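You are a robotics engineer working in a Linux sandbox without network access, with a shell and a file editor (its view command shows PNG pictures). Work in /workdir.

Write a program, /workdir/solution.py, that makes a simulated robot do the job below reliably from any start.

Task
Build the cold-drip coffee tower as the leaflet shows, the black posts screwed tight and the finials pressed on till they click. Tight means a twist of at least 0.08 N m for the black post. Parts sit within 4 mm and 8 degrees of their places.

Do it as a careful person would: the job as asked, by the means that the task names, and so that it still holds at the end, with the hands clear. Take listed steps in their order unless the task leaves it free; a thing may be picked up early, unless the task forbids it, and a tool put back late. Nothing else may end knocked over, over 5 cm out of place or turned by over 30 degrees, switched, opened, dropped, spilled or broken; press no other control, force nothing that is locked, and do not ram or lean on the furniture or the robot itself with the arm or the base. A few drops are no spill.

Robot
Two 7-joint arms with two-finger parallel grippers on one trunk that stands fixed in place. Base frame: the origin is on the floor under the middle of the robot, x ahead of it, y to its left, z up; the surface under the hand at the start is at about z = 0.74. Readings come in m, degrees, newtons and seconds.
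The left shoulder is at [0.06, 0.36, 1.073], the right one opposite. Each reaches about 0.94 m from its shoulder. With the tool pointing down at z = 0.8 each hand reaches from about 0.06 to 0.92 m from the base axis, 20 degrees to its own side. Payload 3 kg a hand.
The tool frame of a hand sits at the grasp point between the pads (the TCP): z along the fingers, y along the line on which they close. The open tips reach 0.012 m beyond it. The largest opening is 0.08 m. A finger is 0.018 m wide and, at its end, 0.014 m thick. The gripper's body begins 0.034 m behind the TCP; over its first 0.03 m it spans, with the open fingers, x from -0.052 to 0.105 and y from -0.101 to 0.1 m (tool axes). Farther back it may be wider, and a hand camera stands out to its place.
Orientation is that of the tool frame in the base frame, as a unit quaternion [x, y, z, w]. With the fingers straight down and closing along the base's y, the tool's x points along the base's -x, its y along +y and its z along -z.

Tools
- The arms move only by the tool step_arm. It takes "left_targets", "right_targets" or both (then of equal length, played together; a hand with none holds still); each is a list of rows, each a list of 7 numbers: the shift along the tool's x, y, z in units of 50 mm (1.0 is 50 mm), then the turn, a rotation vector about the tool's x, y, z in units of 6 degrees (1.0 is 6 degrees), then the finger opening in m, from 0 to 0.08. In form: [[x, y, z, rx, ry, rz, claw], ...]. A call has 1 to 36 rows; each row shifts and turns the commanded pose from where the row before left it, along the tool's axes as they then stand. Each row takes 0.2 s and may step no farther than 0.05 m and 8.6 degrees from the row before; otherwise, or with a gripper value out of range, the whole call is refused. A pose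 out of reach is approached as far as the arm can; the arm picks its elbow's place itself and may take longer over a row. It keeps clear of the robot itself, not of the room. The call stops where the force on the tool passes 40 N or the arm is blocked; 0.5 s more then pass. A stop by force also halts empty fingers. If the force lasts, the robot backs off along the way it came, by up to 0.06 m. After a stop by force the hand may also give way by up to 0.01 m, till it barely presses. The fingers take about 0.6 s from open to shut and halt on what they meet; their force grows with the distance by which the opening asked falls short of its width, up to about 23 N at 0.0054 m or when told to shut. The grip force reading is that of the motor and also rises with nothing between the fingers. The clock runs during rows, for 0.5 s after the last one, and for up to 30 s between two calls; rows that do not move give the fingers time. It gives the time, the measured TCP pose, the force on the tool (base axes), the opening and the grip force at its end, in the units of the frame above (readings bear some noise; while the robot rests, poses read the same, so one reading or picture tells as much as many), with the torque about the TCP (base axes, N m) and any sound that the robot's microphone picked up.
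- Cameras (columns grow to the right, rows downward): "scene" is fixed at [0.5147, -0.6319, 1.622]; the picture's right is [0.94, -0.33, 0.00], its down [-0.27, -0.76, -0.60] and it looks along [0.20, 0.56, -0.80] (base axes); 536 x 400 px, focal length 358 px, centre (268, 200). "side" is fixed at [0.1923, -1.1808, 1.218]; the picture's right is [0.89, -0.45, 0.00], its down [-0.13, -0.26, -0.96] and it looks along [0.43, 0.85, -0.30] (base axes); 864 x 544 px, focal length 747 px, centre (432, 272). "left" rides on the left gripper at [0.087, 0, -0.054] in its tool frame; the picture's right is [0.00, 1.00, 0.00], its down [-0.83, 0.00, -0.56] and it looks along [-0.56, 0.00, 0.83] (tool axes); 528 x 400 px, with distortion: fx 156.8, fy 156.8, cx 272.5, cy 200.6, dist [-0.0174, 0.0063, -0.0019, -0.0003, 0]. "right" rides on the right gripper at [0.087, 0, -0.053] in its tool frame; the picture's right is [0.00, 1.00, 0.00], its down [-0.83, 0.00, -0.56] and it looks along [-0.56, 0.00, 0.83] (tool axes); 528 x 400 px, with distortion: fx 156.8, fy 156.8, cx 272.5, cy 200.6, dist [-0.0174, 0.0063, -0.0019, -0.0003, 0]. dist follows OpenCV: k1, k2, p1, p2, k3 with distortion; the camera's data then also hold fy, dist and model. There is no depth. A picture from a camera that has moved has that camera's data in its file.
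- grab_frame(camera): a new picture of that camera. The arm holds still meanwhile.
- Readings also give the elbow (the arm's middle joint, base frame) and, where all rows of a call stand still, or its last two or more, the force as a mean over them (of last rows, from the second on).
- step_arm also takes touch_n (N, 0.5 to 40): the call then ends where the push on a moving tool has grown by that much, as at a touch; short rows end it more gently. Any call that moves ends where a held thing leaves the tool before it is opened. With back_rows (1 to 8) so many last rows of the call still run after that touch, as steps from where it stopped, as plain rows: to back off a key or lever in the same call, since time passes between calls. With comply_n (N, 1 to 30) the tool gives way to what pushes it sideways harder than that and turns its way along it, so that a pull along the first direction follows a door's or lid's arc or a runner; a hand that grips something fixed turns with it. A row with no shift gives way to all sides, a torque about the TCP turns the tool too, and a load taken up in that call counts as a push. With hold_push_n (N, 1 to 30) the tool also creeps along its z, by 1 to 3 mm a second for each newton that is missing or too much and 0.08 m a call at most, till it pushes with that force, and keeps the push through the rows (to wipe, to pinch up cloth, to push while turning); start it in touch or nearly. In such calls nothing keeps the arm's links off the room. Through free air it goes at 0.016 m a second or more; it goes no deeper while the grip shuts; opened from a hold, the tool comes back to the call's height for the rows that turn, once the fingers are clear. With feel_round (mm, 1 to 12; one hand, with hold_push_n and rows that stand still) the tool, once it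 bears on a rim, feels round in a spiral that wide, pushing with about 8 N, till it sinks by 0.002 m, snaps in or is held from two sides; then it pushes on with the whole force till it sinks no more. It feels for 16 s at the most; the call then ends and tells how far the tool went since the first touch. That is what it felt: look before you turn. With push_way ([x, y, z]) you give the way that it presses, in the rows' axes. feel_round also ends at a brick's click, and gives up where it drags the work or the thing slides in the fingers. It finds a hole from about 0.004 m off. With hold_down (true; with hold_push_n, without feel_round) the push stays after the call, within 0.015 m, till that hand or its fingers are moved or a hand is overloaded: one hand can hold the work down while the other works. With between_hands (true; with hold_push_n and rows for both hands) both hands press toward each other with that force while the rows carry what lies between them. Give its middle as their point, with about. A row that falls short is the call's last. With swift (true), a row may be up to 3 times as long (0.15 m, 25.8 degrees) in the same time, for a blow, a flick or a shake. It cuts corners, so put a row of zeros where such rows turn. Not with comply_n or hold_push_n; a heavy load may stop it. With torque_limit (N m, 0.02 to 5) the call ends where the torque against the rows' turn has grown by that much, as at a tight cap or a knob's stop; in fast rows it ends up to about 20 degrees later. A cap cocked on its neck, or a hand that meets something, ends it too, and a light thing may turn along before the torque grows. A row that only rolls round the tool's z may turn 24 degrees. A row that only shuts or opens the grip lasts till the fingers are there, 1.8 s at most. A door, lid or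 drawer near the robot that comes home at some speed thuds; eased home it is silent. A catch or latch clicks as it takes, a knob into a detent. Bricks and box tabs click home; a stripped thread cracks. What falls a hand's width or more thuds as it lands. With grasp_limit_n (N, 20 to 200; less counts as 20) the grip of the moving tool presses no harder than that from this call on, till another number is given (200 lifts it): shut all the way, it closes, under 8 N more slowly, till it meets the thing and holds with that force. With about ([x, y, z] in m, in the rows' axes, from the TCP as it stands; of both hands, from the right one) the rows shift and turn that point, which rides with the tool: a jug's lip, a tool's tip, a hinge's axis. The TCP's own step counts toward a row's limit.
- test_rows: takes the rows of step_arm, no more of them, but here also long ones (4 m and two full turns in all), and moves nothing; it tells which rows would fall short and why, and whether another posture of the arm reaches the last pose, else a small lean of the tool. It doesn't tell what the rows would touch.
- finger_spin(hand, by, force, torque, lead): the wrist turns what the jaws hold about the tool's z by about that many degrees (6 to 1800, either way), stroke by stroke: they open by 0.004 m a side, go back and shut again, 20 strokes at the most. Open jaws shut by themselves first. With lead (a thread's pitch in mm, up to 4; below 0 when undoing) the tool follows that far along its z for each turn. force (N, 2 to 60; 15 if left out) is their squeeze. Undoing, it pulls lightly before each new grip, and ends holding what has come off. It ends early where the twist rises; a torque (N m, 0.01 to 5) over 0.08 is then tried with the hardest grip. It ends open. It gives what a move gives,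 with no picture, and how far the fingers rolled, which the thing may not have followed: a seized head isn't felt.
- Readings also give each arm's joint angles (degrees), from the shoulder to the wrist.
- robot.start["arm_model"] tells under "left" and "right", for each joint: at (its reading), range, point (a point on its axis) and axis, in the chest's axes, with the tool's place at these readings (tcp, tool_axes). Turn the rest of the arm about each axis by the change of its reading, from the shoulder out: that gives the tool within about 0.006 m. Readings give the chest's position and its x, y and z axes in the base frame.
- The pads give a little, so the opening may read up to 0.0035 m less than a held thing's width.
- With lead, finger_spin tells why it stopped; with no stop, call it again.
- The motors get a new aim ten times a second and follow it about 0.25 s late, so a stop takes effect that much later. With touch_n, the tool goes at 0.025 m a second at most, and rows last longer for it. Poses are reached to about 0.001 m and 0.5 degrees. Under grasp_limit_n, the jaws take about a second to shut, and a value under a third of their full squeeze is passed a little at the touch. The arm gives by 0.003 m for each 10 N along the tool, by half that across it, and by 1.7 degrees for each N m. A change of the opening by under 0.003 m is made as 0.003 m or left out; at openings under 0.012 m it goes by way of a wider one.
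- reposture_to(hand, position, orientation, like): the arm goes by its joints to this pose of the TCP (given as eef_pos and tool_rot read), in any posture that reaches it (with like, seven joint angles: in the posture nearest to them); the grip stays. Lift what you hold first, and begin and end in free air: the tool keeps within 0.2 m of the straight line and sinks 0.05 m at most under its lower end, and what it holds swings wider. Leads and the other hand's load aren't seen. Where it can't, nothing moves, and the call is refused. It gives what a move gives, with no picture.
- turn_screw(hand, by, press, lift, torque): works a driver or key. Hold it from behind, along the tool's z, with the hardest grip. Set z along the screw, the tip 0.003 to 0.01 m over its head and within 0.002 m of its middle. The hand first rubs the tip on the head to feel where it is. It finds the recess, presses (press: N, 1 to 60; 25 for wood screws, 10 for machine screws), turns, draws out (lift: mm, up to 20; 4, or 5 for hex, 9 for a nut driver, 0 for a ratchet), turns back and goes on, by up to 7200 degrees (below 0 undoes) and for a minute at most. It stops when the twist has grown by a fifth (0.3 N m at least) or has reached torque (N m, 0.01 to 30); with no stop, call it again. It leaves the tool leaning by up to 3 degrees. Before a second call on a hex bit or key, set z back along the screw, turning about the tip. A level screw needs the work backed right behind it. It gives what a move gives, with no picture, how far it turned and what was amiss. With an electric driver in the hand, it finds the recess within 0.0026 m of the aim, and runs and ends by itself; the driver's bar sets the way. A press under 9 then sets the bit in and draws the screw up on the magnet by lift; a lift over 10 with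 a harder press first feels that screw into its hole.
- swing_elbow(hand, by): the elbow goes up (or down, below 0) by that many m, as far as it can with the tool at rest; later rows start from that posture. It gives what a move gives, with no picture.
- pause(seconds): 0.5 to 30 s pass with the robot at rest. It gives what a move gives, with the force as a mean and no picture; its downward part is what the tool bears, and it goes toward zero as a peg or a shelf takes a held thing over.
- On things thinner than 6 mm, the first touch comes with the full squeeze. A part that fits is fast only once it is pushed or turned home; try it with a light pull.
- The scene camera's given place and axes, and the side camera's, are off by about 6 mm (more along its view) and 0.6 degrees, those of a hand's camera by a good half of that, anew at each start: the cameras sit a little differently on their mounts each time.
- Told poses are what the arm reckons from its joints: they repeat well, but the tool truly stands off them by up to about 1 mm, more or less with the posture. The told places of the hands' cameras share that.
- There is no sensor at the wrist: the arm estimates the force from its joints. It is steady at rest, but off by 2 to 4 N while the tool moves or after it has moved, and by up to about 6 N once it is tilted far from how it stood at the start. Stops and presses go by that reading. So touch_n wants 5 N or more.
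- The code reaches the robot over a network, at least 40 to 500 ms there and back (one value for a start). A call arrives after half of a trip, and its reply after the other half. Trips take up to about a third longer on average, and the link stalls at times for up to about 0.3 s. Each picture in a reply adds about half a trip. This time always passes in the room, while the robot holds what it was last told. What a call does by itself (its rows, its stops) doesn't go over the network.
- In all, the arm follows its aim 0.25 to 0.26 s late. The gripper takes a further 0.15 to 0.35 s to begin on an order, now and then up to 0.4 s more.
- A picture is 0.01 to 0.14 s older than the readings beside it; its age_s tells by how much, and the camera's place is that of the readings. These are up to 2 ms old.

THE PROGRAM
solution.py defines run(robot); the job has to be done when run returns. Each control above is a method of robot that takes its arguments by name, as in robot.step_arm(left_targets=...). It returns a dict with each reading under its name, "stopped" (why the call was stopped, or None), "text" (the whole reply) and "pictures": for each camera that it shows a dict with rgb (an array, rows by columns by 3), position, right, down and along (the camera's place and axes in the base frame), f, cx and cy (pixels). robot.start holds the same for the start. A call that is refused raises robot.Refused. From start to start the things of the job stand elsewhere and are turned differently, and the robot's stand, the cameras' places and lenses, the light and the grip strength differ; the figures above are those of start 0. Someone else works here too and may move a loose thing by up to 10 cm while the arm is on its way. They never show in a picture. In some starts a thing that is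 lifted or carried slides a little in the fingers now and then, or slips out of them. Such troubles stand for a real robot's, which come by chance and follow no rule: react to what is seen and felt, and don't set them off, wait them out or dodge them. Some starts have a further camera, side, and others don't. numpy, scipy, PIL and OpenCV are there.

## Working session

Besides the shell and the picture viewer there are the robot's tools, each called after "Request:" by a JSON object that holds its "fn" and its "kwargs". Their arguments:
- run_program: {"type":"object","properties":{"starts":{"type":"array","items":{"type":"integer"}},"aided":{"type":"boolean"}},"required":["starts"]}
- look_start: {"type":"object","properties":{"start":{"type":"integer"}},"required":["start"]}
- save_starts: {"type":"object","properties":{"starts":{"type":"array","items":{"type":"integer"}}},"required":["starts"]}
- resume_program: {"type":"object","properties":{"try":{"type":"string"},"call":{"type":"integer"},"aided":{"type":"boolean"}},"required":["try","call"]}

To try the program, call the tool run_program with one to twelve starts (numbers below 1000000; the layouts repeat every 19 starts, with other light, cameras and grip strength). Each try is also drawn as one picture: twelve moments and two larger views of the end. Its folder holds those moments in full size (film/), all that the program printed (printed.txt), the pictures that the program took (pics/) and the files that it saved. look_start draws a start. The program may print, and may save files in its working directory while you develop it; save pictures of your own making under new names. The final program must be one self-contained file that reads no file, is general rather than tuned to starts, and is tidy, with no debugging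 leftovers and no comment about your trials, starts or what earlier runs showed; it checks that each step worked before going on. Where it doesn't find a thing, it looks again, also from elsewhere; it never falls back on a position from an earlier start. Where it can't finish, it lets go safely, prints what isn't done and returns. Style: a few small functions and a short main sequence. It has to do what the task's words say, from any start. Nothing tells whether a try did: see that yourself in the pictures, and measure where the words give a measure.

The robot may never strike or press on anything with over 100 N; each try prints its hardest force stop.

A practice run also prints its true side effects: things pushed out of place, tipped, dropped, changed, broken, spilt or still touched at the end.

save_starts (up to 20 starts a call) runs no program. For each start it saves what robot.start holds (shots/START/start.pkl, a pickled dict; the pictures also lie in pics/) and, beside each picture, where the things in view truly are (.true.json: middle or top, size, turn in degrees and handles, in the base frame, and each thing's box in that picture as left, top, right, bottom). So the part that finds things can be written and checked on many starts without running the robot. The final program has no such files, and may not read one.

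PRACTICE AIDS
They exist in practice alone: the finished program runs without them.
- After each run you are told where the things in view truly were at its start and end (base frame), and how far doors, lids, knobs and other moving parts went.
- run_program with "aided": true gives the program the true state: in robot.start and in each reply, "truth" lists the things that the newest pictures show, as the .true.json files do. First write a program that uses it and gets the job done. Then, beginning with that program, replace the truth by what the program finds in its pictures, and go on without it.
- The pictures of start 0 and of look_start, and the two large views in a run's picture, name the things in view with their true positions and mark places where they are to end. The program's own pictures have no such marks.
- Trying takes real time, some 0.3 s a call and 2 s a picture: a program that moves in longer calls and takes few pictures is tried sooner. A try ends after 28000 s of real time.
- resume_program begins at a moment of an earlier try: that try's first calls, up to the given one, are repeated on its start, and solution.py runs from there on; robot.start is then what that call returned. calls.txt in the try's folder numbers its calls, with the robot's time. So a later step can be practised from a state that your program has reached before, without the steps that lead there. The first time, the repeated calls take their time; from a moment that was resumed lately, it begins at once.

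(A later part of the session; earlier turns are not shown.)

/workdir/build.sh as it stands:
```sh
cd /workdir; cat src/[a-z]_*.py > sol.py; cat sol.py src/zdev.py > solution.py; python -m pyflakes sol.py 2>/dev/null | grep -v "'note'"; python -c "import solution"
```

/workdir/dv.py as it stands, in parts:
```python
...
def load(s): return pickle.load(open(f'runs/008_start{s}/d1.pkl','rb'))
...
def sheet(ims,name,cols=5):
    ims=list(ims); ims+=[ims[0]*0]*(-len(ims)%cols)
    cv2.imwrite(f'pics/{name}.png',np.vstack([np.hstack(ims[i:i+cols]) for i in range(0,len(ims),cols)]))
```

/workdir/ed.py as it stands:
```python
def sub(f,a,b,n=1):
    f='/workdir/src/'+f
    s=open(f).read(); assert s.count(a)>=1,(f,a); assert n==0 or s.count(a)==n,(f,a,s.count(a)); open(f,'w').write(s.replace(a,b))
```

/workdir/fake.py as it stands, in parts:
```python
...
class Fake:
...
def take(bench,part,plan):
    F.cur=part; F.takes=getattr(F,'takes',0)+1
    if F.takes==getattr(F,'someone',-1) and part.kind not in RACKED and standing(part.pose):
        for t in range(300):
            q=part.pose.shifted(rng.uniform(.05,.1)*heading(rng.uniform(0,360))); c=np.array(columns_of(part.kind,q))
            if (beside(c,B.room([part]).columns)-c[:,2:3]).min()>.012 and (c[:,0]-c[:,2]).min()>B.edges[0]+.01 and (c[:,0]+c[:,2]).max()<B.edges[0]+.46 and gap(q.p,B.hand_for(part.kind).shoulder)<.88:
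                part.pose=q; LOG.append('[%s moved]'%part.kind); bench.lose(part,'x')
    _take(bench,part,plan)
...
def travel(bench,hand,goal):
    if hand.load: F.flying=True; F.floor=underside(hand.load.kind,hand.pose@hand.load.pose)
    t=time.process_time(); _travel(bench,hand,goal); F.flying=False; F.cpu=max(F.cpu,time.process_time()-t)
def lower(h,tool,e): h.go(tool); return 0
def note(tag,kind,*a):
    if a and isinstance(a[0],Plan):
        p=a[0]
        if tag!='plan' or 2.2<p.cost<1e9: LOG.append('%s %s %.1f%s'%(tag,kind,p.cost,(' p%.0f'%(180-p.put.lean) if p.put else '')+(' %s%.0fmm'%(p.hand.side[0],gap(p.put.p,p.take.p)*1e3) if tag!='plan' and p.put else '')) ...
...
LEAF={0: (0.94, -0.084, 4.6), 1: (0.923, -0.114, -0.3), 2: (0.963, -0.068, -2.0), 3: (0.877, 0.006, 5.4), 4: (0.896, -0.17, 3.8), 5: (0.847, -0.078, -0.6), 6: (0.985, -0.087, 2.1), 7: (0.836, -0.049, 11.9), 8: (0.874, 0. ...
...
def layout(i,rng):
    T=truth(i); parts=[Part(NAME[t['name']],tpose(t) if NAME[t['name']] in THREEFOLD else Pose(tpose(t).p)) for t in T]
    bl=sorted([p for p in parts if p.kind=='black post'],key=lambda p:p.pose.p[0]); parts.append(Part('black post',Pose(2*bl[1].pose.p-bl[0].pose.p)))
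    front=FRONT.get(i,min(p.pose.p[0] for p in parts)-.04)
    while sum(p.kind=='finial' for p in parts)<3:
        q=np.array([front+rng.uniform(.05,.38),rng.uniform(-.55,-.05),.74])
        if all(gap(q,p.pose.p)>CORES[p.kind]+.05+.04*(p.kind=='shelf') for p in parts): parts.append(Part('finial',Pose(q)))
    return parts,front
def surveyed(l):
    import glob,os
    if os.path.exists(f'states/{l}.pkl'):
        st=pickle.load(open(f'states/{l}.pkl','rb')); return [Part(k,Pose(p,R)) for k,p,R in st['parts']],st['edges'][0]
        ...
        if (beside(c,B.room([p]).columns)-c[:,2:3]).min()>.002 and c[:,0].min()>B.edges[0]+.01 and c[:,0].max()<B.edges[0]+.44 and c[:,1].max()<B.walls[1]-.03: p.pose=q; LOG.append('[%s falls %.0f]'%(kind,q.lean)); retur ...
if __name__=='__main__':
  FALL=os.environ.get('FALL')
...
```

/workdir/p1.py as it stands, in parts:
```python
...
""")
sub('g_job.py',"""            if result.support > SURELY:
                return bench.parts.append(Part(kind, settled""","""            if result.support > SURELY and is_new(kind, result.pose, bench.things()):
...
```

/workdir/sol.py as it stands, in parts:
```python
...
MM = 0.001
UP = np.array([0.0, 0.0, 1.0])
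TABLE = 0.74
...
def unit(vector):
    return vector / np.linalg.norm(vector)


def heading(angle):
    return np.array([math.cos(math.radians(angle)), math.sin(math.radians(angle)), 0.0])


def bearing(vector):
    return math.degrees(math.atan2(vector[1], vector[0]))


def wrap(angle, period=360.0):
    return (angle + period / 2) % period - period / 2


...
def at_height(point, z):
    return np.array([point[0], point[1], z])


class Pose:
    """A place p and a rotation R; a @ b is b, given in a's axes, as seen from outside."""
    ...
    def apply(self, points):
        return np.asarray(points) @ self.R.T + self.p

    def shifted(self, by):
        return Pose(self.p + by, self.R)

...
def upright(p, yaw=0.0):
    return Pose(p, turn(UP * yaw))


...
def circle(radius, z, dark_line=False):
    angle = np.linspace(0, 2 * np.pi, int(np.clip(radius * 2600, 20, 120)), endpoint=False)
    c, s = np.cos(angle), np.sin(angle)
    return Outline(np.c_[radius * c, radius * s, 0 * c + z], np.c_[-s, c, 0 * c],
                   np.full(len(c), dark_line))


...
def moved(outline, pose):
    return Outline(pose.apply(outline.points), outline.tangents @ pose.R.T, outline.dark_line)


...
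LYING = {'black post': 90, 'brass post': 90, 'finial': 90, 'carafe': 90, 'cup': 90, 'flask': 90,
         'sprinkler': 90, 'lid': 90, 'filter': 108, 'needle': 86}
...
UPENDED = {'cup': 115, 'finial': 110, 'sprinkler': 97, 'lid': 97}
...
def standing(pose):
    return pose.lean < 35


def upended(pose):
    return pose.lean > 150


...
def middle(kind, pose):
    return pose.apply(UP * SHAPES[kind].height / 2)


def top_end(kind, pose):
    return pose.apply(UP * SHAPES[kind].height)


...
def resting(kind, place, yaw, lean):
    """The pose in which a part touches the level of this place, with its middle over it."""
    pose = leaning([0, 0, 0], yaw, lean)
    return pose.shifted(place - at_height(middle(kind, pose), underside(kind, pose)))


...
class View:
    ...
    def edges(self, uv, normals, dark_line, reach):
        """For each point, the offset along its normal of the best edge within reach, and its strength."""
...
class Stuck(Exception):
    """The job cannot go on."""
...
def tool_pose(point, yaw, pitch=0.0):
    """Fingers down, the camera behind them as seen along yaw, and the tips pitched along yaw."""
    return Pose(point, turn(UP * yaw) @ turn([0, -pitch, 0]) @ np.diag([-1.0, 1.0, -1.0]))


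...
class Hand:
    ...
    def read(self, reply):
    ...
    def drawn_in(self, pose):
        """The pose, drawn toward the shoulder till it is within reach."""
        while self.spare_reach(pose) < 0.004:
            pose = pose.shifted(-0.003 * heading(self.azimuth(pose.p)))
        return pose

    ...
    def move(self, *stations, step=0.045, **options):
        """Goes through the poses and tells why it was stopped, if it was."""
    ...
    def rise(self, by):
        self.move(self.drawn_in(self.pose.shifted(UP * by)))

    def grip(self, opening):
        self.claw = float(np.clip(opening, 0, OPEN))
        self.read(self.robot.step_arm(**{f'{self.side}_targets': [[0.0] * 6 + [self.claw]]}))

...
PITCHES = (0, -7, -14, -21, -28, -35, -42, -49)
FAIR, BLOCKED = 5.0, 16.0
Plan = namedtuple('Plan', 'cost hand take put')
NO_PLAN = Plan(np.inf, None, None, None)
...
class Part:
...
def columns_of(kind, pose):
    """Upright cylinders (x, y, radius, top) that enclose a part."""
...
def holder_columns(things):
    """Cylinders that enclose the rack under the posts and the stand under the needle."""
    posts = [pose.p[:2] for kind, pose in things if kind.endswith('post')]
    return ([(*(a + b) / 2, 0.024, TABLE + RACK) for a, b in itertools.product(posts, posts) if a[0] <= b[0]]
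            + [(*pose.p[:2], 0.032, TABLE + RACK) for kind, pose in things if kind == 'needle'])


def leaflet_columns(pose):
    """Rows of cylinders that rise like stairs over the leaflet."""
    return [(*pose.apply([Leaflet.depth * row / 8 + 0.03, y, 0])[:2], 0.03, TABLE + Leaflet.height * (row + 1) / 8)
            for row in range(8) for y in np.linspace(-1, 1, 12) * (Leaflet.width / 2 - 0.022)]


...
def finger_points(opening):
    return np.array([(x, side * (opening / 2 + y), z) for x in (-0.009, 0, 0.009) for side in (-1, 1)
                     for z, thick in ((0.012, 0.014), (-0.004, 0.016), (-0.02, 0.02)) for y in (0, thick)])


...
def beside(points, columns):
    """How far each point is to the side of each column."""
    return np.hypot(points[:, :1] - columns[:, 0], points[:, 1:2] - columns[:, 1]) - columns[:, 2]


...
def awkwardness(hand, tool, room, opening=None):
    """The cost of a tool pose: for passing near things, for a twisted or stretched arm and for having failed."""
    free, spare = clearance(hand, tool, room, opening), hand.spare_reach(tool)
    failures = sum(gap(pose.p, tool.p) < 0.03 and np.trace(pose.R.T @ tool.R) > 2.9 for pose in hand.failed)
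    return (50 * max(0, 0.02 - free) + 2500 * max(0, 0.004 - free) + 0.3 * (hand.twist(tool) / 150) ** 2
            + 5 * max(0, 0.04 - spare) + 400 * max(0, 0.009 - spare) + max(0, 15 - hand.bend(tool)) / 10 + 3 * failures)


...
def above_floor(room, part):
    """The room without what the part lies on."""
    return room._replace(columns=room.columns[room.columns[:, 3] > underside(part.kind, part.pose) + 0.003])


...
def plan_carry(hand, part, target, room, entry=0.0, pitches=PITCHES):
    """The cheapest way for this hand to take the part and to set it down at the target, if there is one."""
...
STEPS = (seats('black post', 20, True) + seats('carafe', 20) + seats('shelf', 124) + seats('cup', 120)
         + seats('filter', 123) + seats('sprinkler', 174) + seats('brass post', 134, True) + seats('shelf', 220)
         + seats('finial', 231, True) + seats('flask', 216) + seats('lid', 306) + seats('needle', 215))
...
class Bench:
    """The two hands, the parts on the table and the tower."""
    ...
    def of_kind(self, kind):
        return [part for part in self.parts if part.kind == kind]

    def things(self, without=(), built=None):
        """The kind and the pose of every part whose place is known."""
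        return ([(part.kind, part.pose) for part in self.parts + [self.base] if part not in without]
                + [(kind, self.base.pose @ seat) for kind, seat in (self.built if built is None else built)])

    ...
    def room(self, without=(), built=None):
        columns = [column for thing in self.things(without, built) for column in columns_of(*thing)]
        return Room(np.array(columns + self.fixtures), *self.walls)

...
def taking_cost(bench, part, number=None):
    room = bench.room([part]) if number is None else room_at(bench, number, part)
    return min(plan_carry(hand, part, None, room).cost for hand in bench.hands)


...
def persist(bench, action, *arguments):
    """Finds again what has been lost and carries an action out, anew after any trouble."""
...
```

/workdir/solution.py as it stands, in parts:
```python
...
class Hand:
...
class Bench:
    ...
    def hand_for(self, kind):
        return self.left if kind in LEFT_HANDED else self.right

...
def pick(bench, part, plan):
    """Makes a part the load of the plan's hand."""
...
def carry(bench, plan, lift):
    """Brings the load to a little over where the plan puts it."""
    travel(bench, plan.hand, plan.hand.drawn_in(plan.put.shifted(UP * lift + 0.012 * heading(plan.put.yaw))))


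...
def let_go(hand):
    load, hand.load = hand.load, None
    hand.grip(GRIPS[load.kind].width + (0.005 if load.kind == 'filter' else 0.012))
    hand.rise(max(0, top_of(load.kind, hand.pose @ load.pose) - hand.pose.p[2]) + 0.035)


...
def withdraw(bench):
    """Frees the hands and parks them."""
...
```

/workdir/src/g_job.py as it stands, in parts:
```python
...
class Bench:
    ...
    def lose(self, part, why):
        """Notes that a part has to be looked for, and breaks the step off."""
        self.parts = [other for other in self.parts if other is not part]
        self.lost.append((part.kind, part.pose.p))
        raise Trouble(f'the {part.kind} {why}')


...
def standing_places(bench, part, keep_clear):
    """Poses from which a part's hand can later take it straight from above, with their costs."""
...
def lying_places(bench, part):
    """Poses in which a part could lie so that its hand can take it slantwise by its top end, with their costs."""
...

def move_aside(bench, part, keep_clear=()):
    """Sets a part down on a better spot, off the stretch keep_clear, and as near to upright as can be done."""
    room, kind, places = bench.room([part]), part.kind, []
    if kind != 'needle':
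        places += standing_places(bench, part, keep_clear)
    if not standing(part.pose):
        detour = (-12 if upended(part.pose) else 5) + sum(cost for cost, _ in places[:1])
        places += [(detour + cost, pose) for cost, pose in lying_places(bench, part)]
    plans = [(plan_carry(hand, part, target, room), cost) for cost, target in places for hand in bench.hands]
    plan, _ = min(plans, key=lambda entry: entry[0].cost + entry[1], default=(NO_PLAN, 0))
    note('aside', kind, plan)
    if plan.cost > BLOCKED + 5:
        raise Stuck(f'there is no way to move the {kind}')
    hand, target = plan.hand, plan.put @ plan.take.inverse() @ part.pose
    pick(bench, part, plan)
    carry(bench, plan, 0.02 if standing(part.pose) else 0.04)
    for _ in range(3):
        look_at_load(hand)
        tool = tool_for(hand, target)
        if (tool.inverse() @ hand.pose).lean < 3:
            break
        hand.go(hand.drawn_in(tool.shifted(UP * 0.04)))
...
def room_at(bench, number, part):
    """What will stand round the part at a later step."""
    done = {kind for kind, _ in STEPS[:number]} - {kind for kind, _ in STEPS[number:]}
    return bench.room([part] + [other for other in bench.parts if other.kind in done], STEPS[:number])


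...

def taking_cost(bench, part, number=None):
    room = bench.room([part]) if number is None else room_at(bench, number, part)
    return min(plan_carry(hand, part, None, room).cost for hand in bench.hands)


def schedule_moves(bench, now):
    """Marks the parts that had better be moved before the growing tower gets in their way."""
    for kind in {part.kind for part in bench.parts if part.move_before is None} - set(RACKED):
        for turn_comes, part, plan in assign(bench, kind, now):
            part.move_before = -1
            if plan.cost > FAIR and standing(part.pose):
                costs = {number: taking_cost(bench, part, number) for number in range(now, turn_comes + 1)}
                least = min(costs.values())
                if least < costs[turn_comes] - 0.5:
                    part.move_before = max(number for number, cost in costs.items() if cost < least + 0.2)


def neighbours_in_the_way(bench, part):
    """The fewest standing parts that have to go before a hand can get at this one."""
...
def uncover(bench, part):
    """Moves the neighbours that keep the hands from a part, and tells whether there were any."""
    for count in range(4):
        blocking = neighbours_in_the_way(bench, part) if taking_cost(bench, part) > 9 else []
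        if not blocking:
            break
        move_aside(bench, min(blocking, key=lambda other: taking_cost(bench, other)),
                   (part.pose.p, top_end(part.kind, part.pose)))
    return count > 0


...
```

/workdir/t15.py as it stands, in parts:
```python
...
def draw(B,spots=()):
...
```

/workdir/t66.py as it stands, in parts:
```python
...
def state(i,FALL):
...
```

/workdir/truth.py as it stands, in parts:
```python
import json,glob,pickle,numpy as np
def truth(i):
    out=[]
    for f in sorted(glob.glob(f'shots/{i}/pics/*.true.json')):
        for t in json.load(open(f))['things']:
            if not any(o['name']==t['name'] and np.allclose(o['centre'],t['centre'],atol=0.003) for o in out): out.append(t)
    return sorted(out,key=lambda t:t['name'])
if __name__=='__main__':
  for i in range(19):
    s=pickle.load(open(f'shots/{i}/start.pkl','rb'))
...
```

View /workdir/pics/a.png

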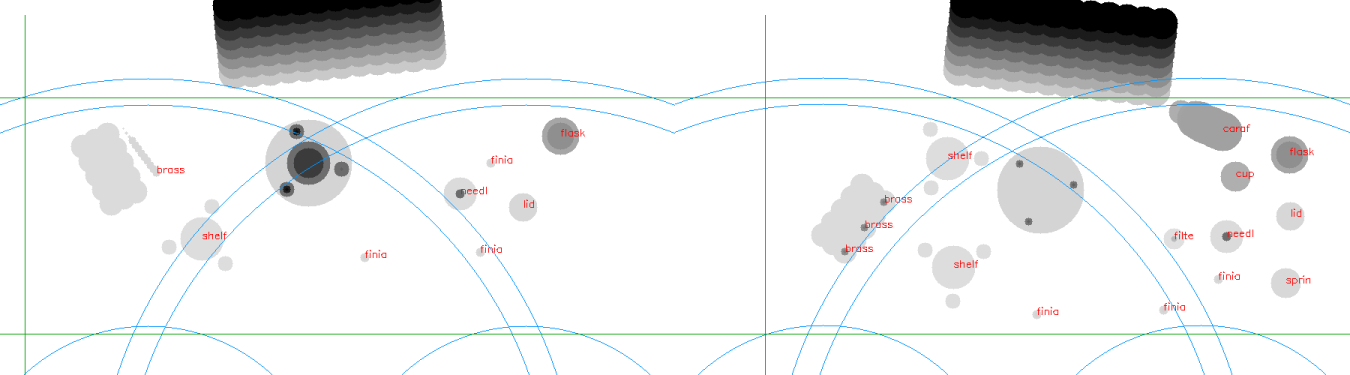

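```bash
cd /workdir && cat > t67.py <<'E'
# many falls: the part drops on its way and may roll till it meets something
import fake,sys,os,copy
from fake import *
import fake as K
from t15 import draw
def fresh(l):
    parts,front=surveyed(l) or layout(l,np.random.default_rng(l))
    F=K.F=Fake(pickle.load(open(f'shots/{l}/start.pkl','rb'))); B=K.B=F.b=Bench(F); F.cur=None; F.bad={}; F.flying=False; F.cpu=0; K.LOG=[]
    B.base=[p for p in parts if p.kind=='base'][0]; B.parts=[p for p in parts if p is not B.base]; B.edges=(front,min(p.pose.p[1] for p in parts)-.1,.6)
    lf=LEAF[l]; B.fixtures=holder_columns(B.things())+leaflet_columns(upright([*lf[:2],.74],lf[2])); B.walls=front+.45,max(p.pose.p[1] for p in parts)+.11
    return F,B
def base_state(l):
    f=f'states/near{l}.pkl'
    F,B=fresh(l)
    if not os.path.exists(f):
        sol.persist(B,sol.bring_base_near); pickle.dump([(p.kind,p.pose.p,p.pose.R) for p in [B.base]+B.parts],open(f,'wb')); F,B=fresh(l)
    B.base,*B.parts=[Part(k,Pose(p,R),-1) for k,p,R in pickle.load(open(f,'rb'))]
    return F,B
def free(B,p,q):
    c=np.array(columns_of(p.kind,q)); return (beside(c,B.room([p]).columns)-c[:,2:3]).min()
def setup(i,kinds):
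    rng=K.rng=np.random.default_rng(i); F,B=base_state(i%19)
    n=rng.choice([n for n,(k,_) in enumerate(STEPS) if k in kinds]); kind=STEPS[n][0]
    for st in STEPS[:n]: B.parts.remove(B.of_kind(st[0])[rng.integers(len(B.of_kind(st[0])))]); B.built.append(st)
    p=B.of_kind(kind)[0]; o=at_height(p.pose.p,TABLE); way=B.base.pose.p-o
    for t in range(500):
        q=resting(kind,o+way*rng.uniform(0,1)**1.5*min(1,.28/np.linalg.norm(way))+np.r_[rng.normal(0,.05,2),0],rng.uniform(0,360),180 if kind in UPENDED and rng.random()<.2 else LYING[kind])
        if free(B,p,q)<-.003: continue
        if not upended(q) and kind!='filter' and rng.random()<.6:
            d=heading(q.yaw+rng.choice([90,-90]))*.004
            for s in range(int(rng.exponential(25))):
                if free(B,p,q.shifted(d))<-.003: break
                q=q.shifted(d)
        c=np.array(columns_of(kind,q))
        if c[:,0].min()>B.edges[0] and c[:,0].max()<B.edges[0]+.46 and c[:,1].max()<B.walls[1]-.01: break
    p.pose=q; F.cur=p
    return F,B,n,p
if __name__=='__main__':
    kinds=sys.argv[1].split(','); ims=[]; ids=[j for a in sys.argv[3:] for j in (range(*map(int,a.split('-'))) if '-' in a else [int(a)])]; bad=0
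    for i in ids:
        F,B,n,p=setup(i,kinds); t0=time.time()
        try: sol.persist(B,sol.install,n)
        except Stuck as e:
            bad+=1; print(i,p.kind,'%.0f'%p.pose.lean,'; '.join(K.LOG),'STUCK take %.1f'%taking_cost(B,p),flush=True)
            im=draw(B); m=middle(p.kind,p.pose); u,v=int(450-m[1]*700),int(720-m[0]*700); cv2.circle(im,(u,v),50,(255,0,255))
            im=cv2.copyMakeBorder(im,150,150,150,150,0)[v:v+300,u:u+300].copy(); cv2.putText(im,str(i),(5,20),0,.6,(0,0,200),2); ims.append(im)
            sheet(ims,sys.argv[2],5)
        else:
            if os.environ.get('V') or F.bad: print(i,'; '.join(K.LOG),F.bad,flush=True)
    print(bad,'of',len(ids))
E
(OMP_NUM_THREADS=1 timeout 570 python t67.py "black post,brass post" s1 0-57 > f1.txt 2>&1 & OMP_NUM_THREADS=1 timeout 570 python t67.py "finial,cup" s2 100-157 > f2.txt 2>&1; wait); cut -c1-300 f1.txt f2.txt
```

```text
6 black post 90 aside black post 1.4 p0 l78mm; aside black post 26.6 p48 l68mm STUCK take 0.6
15 aside brass post 17.7 p7 l236mm; aside brass post 1.5 p48 l44mm {'brass post': array([98., 36., -1., 33.])}
24 black post 90 aside shelf inf STUCK take 19.6
33 brass post 90 aside brass post 32.5 p21 l105mm STUCK take 32.4
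36 aside black post 0.8 p0 l170mm; aside black post 1.7 p48 l35mm {'black post': array([99., 40., 13., -2.])}
39 aside brass post 0.2 p0 l62mm; aside brass post 1.6 p48 l64mm {'brass post': array([99., 42., 42., -1.])}
45 aside brass post 4.6 p0 l158mm; aside brass post 1.6 p48 l43mm {'brass post': array([99., 99.,  3., 31.])}
56 aside black post 0.7 p0 l261mm; aside black post 1.3 p48 l241mm {'black post': array([44., 99., 10., -1.])}
3 of 57
100 finial 90 aside finial 31.2 p28 r108mm STUCK take 30.8
112 cup 90 aside cup 32.7 p35 r124mm STUCK take 27.0
114 cup 90 aside cup inf STUCK take inf
122 finial 90 aside finial 26.2 p7 r91mm STUCK take 26.2
124 finial 90 aside finial 31.8 p7 r120mm STUCK take 31.8
134 finial 90 aside finial 71.1 p0 r153mm STUCK take 71.0
143 finial 90 aside finial 38.3 p21 r94mm STUCK take 38.2
146 aside finial 14.4 p21 r145mm; aside finial 1.9 p17 r4mm {'finial': array([99.,  7., -1.,  5.])}
148 cup 90 aside cup 28.1 p31 r138mm STUCK take 28.0
8 of 57
```

```bash
cd /workdir && python -c "
import cv2,numpy as np
a=cv2.imread('pics/s1.png');b=cv2.imread('pics/s2.png');cv2.imwrite('pics/a.png',np.vstack([a,b]))"
```

```text
(no output)
```

View /workdir/pics/a.png

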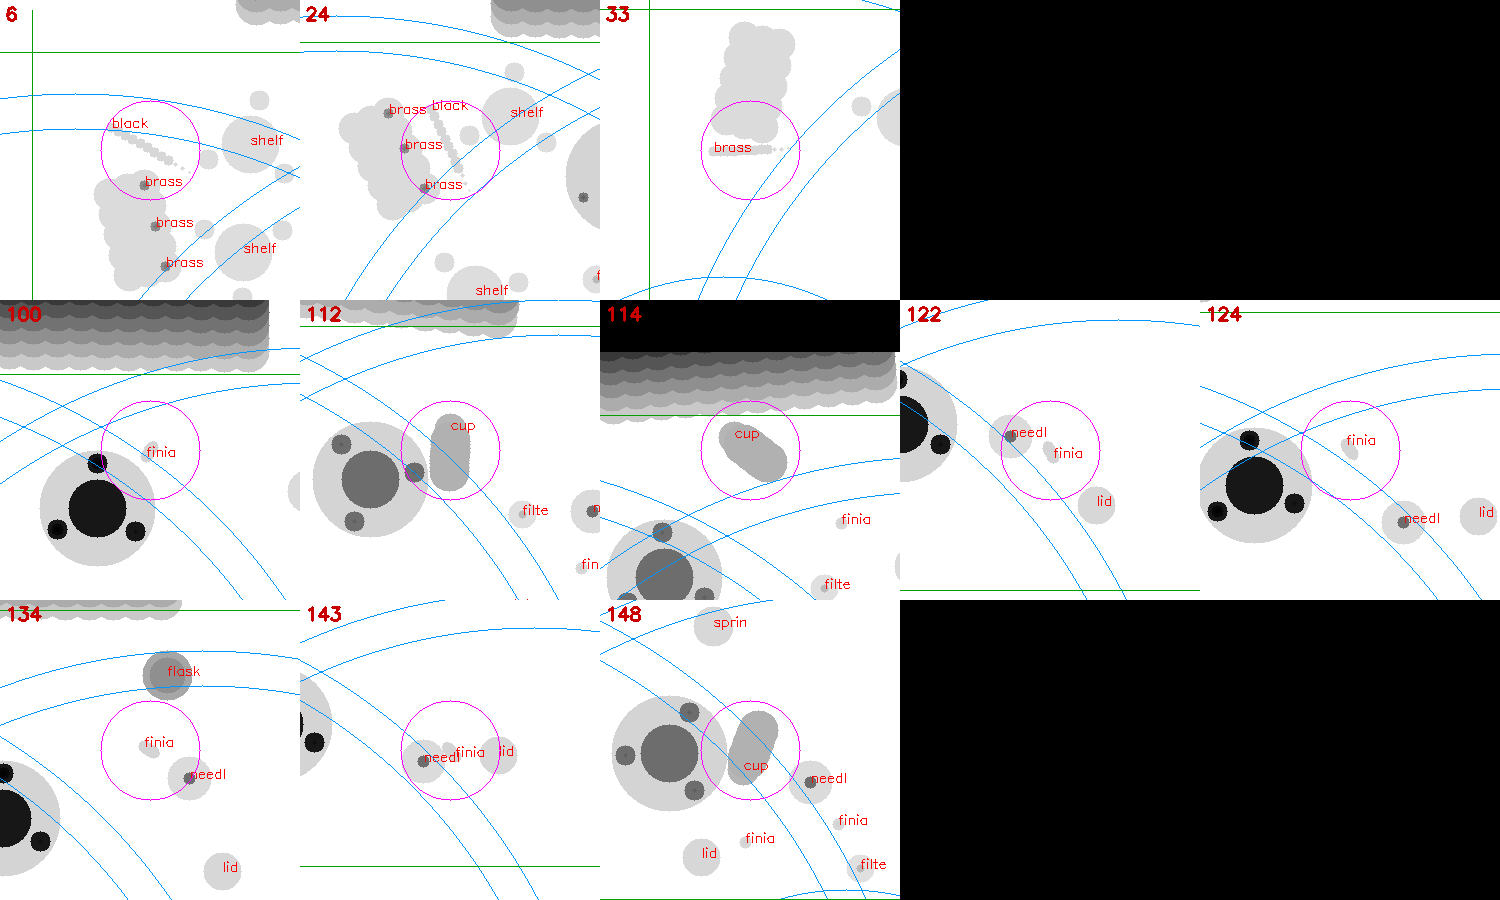

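```bash
cd /workdir && cat > p2.py <<'E'
from ed import sub
sub('g_job.py','''def move_aside(bench, part, keep_clear=()):
''','''def pushes(bench, part):
    """Yields the plans by which shut fingertips push a lying part over the table to where a hand can grip it."""
    room, centre, outline = bench.room([part]), middle(part.kind, part.pose), np.array(columns_of(part.kind, part.pose))
    around = above_floor(room, part).columns
    for angle in part.pose.yaw + np.arange(0, 360, 30 if part.kind == 'finial' else 90):
        way = heading(angle)
        behind = centre - way * (np.max((centre - outline[:, :3])[:, :2] @ way[:2] + outline[:, 2]) + 0.019)
        for length in np.arange(0.02, 0.13, 0.02):
            there = outline + np.r_[length * way, 0]
            if np.min(beside(there, around) - there[:, 2:3]) < -0.006 or there[:, 0].min() < bench.edges[0] + 0.05:
                break
            if length > 0.03 and taking_cost(bench, part, Part(part.kind, part.pose.shifted(length * way))) < FAIR:
                for hand, pitch, spin in itertools.product(bench.hands, PITCHES[::2], range(0, 360, 30)):
                    tool = tool_pose(at_height(behind, 0), angle + spin, pitch) @ Pose([0, 0, -0.008])
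                    tips = tool.apply(finger_points(0))[:, 2].min()
                    tool = tool.shifted(UP * (max(TABLE + 0.003, centre[2] - 0.012) - tips))
                    path = [tool.shifted(share * (length + 0.008) * way) for share in (0, 0.5, 1)]
                    if all(map(hand.reaches, path)):
                        cost = max(awkwardness(hand, pose, room, MM) for pose in path)
                        yield Plan(cost + 10 * length + abs(pitch) / 50, hand, path[0], path[-1])
                break


def push_clear(bench, part):
    """Slowly pushes a fallen part out of a corner in which no hand can grip it."""
    plan = min(pushes(bench, part), key=lambda plan: plan.cost, default=NO_PLAN)
    note('push', part.kind, plan)
    if plan.cost > BLOCKED:
        raise Stuck(f'there is no way to move the {part.kind}')
    plan.hand.grip(0)
    travel(bench, plan.hand, plan.hand.drawn_in(plan.take.shifted(UP * 0.05)))
    if not plan.hand.move(plan.take, step=0.005, touch_n=8):
        plan.hand.move(plan.put, step=0.004, touch_n=10)
        part.pose = part.pose.shifted(plan.put.p - plan.take.p)
    plan.hand.failed.append(plan.take)
    bench.lose(part, 'has to be looked at anew')


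def move_aside(bench, part, keep_clear=()):
''')
sub('g_job.py',"""    if plan.cost > BLOCKED + 5:
        raise Stuck(f'there is no way to move the {kind}')
    hand, target""","""    if plan.cost > BLOCKED and not standing(part.pose):
        push_clear(bench, part)
    if plan.cost > BLOCKED + 5:
        raise Stuck(f'there is no way to move the {kind}')
    hand, target""")
sub('g_job.py',"""def taking_cost(bench, part, number=None):
    room = bench.room([part]) if number is None else room_at(bench, number, part)
    return min(plan_carry(hand, part, None, room).cost for hand in bench.hands)
""","""def taking_cost(bench, part, room=None):
    return min(plan_carry(hand, part, None, room or bench.room([part])).cost for hand in bench.hands)
""")
sub('g_job.py',"taking_cost(bench, part, number) for number","taking_cost(bench, part, room_at(bench, number, part))\n                         for number")
sub('g_job.py',"taking_cost(bench, part, Part(part.kind, part.pose.shifted(length * way)))","taking_cost(bench, Part(part.kind, part.pose.shifted(length * way)), room)")
E
python p2.py; sh build.sh; python - <<'E'
import re
s=open('/workdir/fake.py').read()
if '_push' not in s:
    s=s.replace("def lower(h,tool,e)","_push=sol.push_clear\ndef push(b,p):\n    F.cur=p; _push(b,p)\nsol.push_clear=push\ndef lower(h,tool,e)")
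    open('/workdir/fake.py','w').write(s)
E
(V=1 OMP_NUM_THREADS=1 timeout 570 python t67.py "black post,brass post" s1 6 15 24 33 > f1.txt 2>&1 & V=1 OMP_NUM_THREADS=1 timeout 570 python t67.py "finial,cup" s2 100 112 114 122 124 134 143 146 148 > f2.txt 2>&1; wait); cut -c1-300 f1.txt f2.txt
```

```text
6 black post 90 aside black post 1.4 p0 l78mm; aside black post 26.6 p48 l68mm; push black post 22.3 p0 l88mm STUCK take 0.6
15 aside brass post 17.7 p7 l236mm; push brass post 0.7 p0 l48mm; aside brass post 2.4 p28 l250mm; aside brass post 1.8 p48 l30mm {}
24 black post 90 aside shelf inf STUCK take 19.6
33 aside brass post 32.5 p21 l105mm; push brass post 1.1 p0 l48mm; aside brass post 1.8 p48 l94mm {}
2 of 4
100 finial 90 aside finial 31.2 p28 r108mm; push finial 46.0 p42 r48mm STUCK take 30.8
112 cup 90 aside cup 32.7 p35 r124mm; push cup 24.4 p42 l48mm STUCK take 27.0
114 cup 90 aside cup inf; push cup inf STUCK take inf
122 aside finial 26.2 p7 r91mm; push finial 2.1 p42 r48mm; aside finial 0.7 p0 r135mm; aside finial 1.9 p17 r4mm {}
124 aside finial 31.8 p7 r120mm; push finial 1.7 p28 r48mm; aside finial 0.9 p0 r86mm; aside finial 2.0 p17 r60mm {}
134 finial 90 aside finial 71.1 p0 r153mm; push finial inf STUCK take 71.0
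143 finial 90 aside finial 38.3 p21 r94mm; push finial 24.3 p42 r68mm STUCK take 38.2
146 aside finial 14.4 p21 r145mm; aside finial 1.9 p17 r4mm {'finial': array([99.,  7., -1.,  5.])}
148 cup 90 aside cup 28.1 p31 r138mm; push cup 28.1 p42 r48mm STUCK take 28.0
6 of 9
```

```bash
cd /workdir && python - <<'E'
from ed import sub
sub('g_job.py',"itertools.product(bench.hands, PITCHES[::2], range(0, 360, 30)):\n                    tool = tool_pose(at_height(behind","itertools.product(bench.hands, (21, 14) + PITCHES[::2], range(0, 360, 15)):\n                    tool = tool_pose(at_height(behind")
E
sh build.sh; (V=1 OMP_NUM_THREADS=1 timeout 570 python t67.py "finial,cup" s2 100 112 134 143 148 > f2.txt 2>&1 &  cat > t68.py <<'E'
from t67 import *
F,B,n,p=setup(6,['black post','brass post'])
try: sol.persist(B,sol.install,n)
except Stuck: pass
room=B.room([p]); print(p.pose.p*1e3,p.pose.yaw,B.edges,B.walls)
for c,t in standing_places(B,p,())+lying_places(B,p):
    print('%.1f'%c,t.p*1e3,'%.0f %.0f'%(t.lean,t.yaw),[round(plan_carry(h,p,t,room).cost,1) for h in B.hands])
F,B,n,p=setup(24,['black post','brass post'])
print([ (o.kind,o.pose.p*1e3) for o in neighbours_in_the_way(B,p)])
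o=[o for o in neighbours_in_the_way(B,p) if o.kind=='shelf'][0]; print(taking_cost(B,o),standing_places(B,o,(p.pose.p,top_end(p.kind,p.pose))))
E
OMP_NUM_THREADS=1 python t68.py; wait); cut -c1-300 f2.txt
```

```text
[832. 309. 748.] -120.00000000000003 (np.float32(0.49), np.float64(-0.6767599906798255), 0.6) (np.float32(0.94), np.float64(0.42167896984870434))
0.3 [820. 313. 740.] 0 -120 [np.float64(27.3), inf]
0.5 [820. 253. 740.] 0 -120 [np.float64(26.9), inf]
0.6 [740. 193. 740.] 0 -120 [np.float64(26.6), inf]
0.7 [740. 133. 740.] 0 -120 [np.float64(26.6), inf]
1.2 [620. 173. 740.] 0 -120 [np.float64(26.6), inf]
1.5 [560. 193. 740.] 0 -120 [np.float64(26.6), inf]
29.2 [832. 309. 748.] 90 -120 [np.float64(1.0), inf]
32.3 [526. 193. 748.] 90 0 [np.float64(1.5), inf]
36.8 [558. 279. 748.] 90 -60 [np.float64(48.1), inf]
43.5 [855. 255. 748.] 90 -150 [np.float64(1.0), inf]
80.5 [772. 219. 748.] 90 -120 [np.float64(24.5), inf]
92.4 [535. 131. 748.] 90 30 [np.float64(1.3), inf]
[('shelf', array([736., 111., 740.])), ('brass post', array([690., 262., 752.]))]
0.13488178560565012 []
100 finial 90 aside finial 31.2 p28 r108mm; push finial 32.0 p21 r108mm STUCK take 30.8
112 aside cup 32.7 p35 r124mm; push cup 2.2 p21 r108mm; aside cup 2.3 p38 l141mm {}
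134 finial 90 aside finial 71.1 p0 r153mm; push finial inf STUCK take 71.0
143 aside finial 38.3 p21 r94mm; push finial 13.8 p21 r68mm; aside finial 0.5 p0 r170mm; aside finial 1.9 p17 r17mm {'finial': array([99., 99.,  1., 99.])}
148 cup 90 aside cup 28.1 p31 r138mm; push cup 25.0 p21 r48mm STUCK take 28.0
3 of 5
```

```bash
cd /workdir && python - <<'E'
from ed import sub
sub('g_job.py','''    """Moves the neighbours that keep the hands from a part, and tells whether there were any."""
    for count in range(4):
        blocking = neighbours_in_the_way(bench, part) if taking_cost(bench, part) > 9 else []
        if not blocking:
            break
        move_aside(bench, min(blocking, key=lambda other: taking_cost(bench, other)),
                   (part.pose.p, top_end(part.kind, part.pose)))
    return count > 0
''','''    """Moves the neighbours that keep the hands from a part, and tells whether any could be moved."""
    count = 0
    with contextlib.suppress(Stuck):
        while count < 4 and taking_cost(bench, part) > 9 and (blocking := neighbours_in_the_way(bench, part)):
            move_aside(bench, min(blocking, key=lambda other: taking_cost(bench, other)),
                       (part.pose.p, top_end(part.kind, part.pose)))
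            count += 1
    return count > 0
''')
sub('g_job.py','''def pushes(bench, part):
    """Yields the plans by which shut fingertips push a lying part over the table to where a hand can grip it."""
    room, centre, outline = bench.room([part]), middle(part.kind, part.pose), np.array(columns_of(part.kind, part.pose))
    around = above_floor(room, part).columns
    for angle in part.pose.yaw + np.arange(0, 360, 30 if part.kind == 'finial' else 90):
        way = heading(angle)
        behind = centre - way * (np.max((centre - outline[:, :3])[:, :2] @ way[:2] + outline[:, 2]) + 0.019)
        for length in np.arange(0.02, 0.13, 0.02):
            there = outline + np.r_[length * way, 0]
            if np.min(beside(there, around) - there[:, 2:3]) < -0.006 or there[:, 0].min() < bench.edges[0] + 0.05:
                break
            if length > 0.03 and taking_cost(bench, Part(part.kind, part.pose.shifted(length * way)), room) < FAIR:
                for hand, pitch, spin in itertools.product(bench.hands, (21, 14) + PITCHES[::2], range(0, 360, 15)):
                    tool = tool_pose(at_height(behind, 0), angle + spin, pitch) @ Pose([0, 0, -0.008])
                    tips = tool.apply(finger_points(0))[:, 2].min()
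                    tool = tool.shifted(UP * (max(TABLE + 0.003, centre[2] - 0.012) - tips))
                    path = [tool.shifted(share * (length + 0.008) * way) for share in (0, 0.5, 1)]
                    if all(map(hand.reaches, path)):
                        cost = max(awkwardness(hand, pose, room, MM) for pose in path)
                        yield Plan(cost + 10 * length + abs(pitch) / 50, hand, path[0], path[-1])
                break


def push_clear(bench, part):
    """Slowly pushes a fallen part out of a corner in which no hand can grip it."""
    plan = min(pushes(bench, part), key=lambda plan: plan.cost, default=NO_PLAN)
    note('push', part.kind, plan)
    if plan.cost > BLOCKED:
        raise Stuck(f'there is no way to move the {part.kind}')
    plan.hand.grip(0)
    travel(bench, plan.hand, plan.hand.drawn_in(plan.take.shifted(UP * 0.05)))
    if not plan.hand.move(plan.take, step=0.005, touch_n=8):
        plan.hand.move(plan.put, step=0.004, touch_n=10)
        part.pose = part.pose.shifted(plan.put.p - plan.take.p)
    plan.hand.failed.append(plan.take)
    bench.lose(part, 'has to be looked at anew')
''','''def ways_out(bench, part):
    """Yields the free level shifts that bring a lying part to where a hand can grip it."""
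    room, outline = bench.room([part]), np.array(columns_of(part.kind, part.pose))
    for angle in range(0, 360, 30 if part.kind == 'finial' else 90):
        for shift in np.outer(np.arange(0.04, 0.13, 0.02), heading(part.pose.yaw + angle)):
            there = outline + np.r_[shift, 0]
            free = np.min(beside(there, above_floor(room, part).columns) - there[:, 2:3])
            if free < -0.006 or there[:, 0].min() < bench.edges[0] + 0.05:
                break
            if taking_cost(bench, Part(part.kind, part.pose.shifted(shift)), room) < FAIR:
                yield shift
                break


def pushes(bench, part, shift):
    """Yields the plans by which shut fingertips push a lying part so far."""
    room, outline, way = bench.room([part]), np.array(columns_of(part.kind, part.pose)), unit(shift)
    centre = middle(part.kind, part.pose)
    behind = centre - way * (np.max((centre[:2] - outline[:, :2]) @ way[:2] + outline[:, 2]) + 0.019)
    for hand, pitch, spin in itertools.product(bench.hands, (21, 14) + PITCHES[::2], range(0, 360, 15)):
        tool = tool_pose(behind, bearing(way) + spin, pitch) @ Pose([0, 0, -0.008])
        tool = tool.shifted(UP * (max(TABLE + 0.003, centre[2] - 0.012) - tool.apply(finger_points(0))[:, 2].min()))
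        path = [tool.shifted(share * (shift + 0.008 * way)) for share in (0, 0.5, 1)]
        if all(map(hand.reaches, path)):
            cost = max(awkwardness(hand, pose, room, MM) for pose in path) + abs(pitch) / 50 + abs(wrap(spin, 90)) / 60
            yield Plan(cost + 10 * np.linalg.norm(shift), hand, path[0], path[-1])


def push_clear(bench, part):
    """Slowly pushes a fallen part out of a corner in which no hand can grip it, if there is a way."""
    plans = (plan for shift in ways_out(bench, part) for plan in pushes(bench, part, shift))
    cost, hand, start, end = min(plans, key=lambda plan: plan.cost, default=NO_PLAN)
    note('push', part.kind, Plan(cost, hand, start, end))
    if cost < BLOCKED:
        hand.grip(0)
        travel(bench, hand, hand.drawn_in(start.shifted(UP * 0.05)))
        if not hand.move(start, step=0.005, touch_n=8):
            hand.move(end, step=0.004, touch_n=10)
        hand.rise(0.06)
        hand.failed.append(start)
        part.pose = part.pose.shifted(end.p - start.p)
        bench.lose(part, 'has to be looked at anew')
''')
E
sh build.sh; cat src/xexp3.py; (V=1 OMP_NUM_THREADS=1 timeout 570 python t67.py "black post,brass post" s1 15 24 33 > f1.txt 2>&1 & V=1 OMP_NUM_THREADS=1 timeout 570 python t67.py "finial,cup" s2 112 122 124 143 > f2.txt 2>&1; wait); cut -c1-300 f1.txt f2.txt
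```

```text
# ---- drop injection
import random, os
_seed=int(os.getcwd().split('start')[-1]) if 'start' in os.getcwd() else 0
_rng=random.Random(_seed)
_menu=[['carafe','needle','lid'],['cup','flask','finial'],['filter','brass post','needle'],['black post','sprinkler','flask'],['carafe','filter','shelf'],['cup','black post','needle']]
DROPS=list(_menu[_seed%6]); REC['drops']=[]
_move=Hand.move
def _dmove(s,*stations,step=0.045,**o):
    if s.load and len(stations)>3 and s.load.kind in DROPS and s.load.stood:
        DROPS.remove(s.load.kind); k=_rng.randint(1,max(1,int(len(stations)*.6)))
        _move(s,*stations[:k],step=step)
        s.claw=GRIPS[s.load.kind].width+0.008; r=s.pose.inverse()@stations[min(k+1,len(stations)-1)]; d=r.p/max(1,np.linalg.norm(r.p)/.03)/.05/3
        s.read(s.robot.step_arm(**{s.side+'_targets':[[*map(float,d),0,0,0,s.claw]]*3}))
        print('DROP',s.load.kind,'row',k,'of',len(stations),'at',s.pose.p*1e3,'height %.0f'%((underside(s.load.kind,s.pose@s.load.pose)-TABLE)*1e3))
        s.grip(0); return 'dropped'
    return _move(s,*stations,step=step,**o)
Hand.move=_dmove
15 aside brass post 17.7 p7 l236mm; push brass post 0.7 p0 l48mm; aside brass post 2.4 p28 l250mm; aside brass post 1.8 p48 l30mm {}
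24 aside shelf inf; aside black post 20.4 p0 l258mm; push black post 15.0 p42 l108mm; aside black post 1.3 p0 l366mm; aside black post 6.5 p41 l160mm {'black post': array([99., 47., -2., 34.])}
33 aside brass post 32.5 p21 l105mm; push brass post 1.1 p0 l48mm; aside brass post 1.8 p48 l94mm {}
0 of 3
112 aside cup 32.7 p35 r124mm; push cup 2.2 p21 r108mm; aside cup 2.3 p38 l141mm {}
122 aside finial 26.2 p7 r91mm; push finial 1.2 p14 r48mm; aside finial 0.0 p0 r109mm; aside finial 1.9 p17 r19mm {}
124 aside finial 31.8 p7 r120mm; push finial 1.9 p42 r48mm; aside finial 1.2 p7 r1mm; aside finial 2.0 p17 r138mm {}
143 aside finial 38.3 p21 r94mm; push finial 13.8 p21 r68mm; aside finial 0.5 p0 r170mm; aside finial 1.9 p17 r17mm {'finial': array([99., 99.,  1., 99.])}
0 of 4
```

```bash
cd /workdir && cat > src/xexp5.py <<'E'

# ---- trials of the rare paths
import os
_seed=int(os.getcwd().split('start')[-1]) if 'start' in os.getcwd() else 0
def _lay(bench,kind):
    part=bench.of_kind(kind)[0]; room=bench.room([part]); hand=bench.hand_for(kind)
    fake=Part(kind,resting(kind,at_height(part.pose.p,TABLE),0,90))
    plans=[(plan_carry(hand,part,resting(kind,at_height(middle(kind,p),TABLE),yaw,52),room,0,(0,-14)),c) for c,p in standing_places(bench,fake,())[:3] for yaw in range(0,360,45)]
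    plan=min(plans,key=lambda e:e[0].cost+e[1])[0]; note('lay',kind,plan)
    pick(bench,part,plan); carry(bench,plan,0.03); lower(hand,plan.put,0.01); bench.lost.append((kind,hand.pose.p)); let_go(hand)
def _push(bench,kind,done):
    lying=[p for p in bench.of_kind(kind) if not standing(p.pose)]
    print('lying',[(middle(kind,p.pose)*1e3,round(p.pose.yaw)) for p in lying])
    if lying and len(done)<2: done.append(1); push_clear(bench,lying[0])
def _run(robot):
    global seen_in_place
    bench=Bench(robot); persist(bench,survey); note('survey','',bench)
    if _seed%2:
        for kind in (('finial','brass post') if _seed%4==1 else ('cup','finial')):
            persist(bench,_lay,kind); persist(bench,_push,kind,[])
    else:
        _move=Hand.move; state=[0]
        def move(s,*st,step=0.045,**o):
            if s.load and len(st)>3 and s.load.kind=='black post' and not state[0]:
                state[0]=1; s.grip(0.018); s.grip(0); print('PIN',s.opening)
            return _move(s,*st,step=step,**o)
        Hand.move=move; _seen=seen_in_place
        def seen_in_place(b,h,n):
            r=_seen(b,h,n); state[0]+=1
            return r and state[0]>2
        persist(bench,install,0)
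    withdraw(bench)
E
sh build.sh; cat src/xexp5.py >> solution.py; python -c "import solution"
```

```text
(no output)
```

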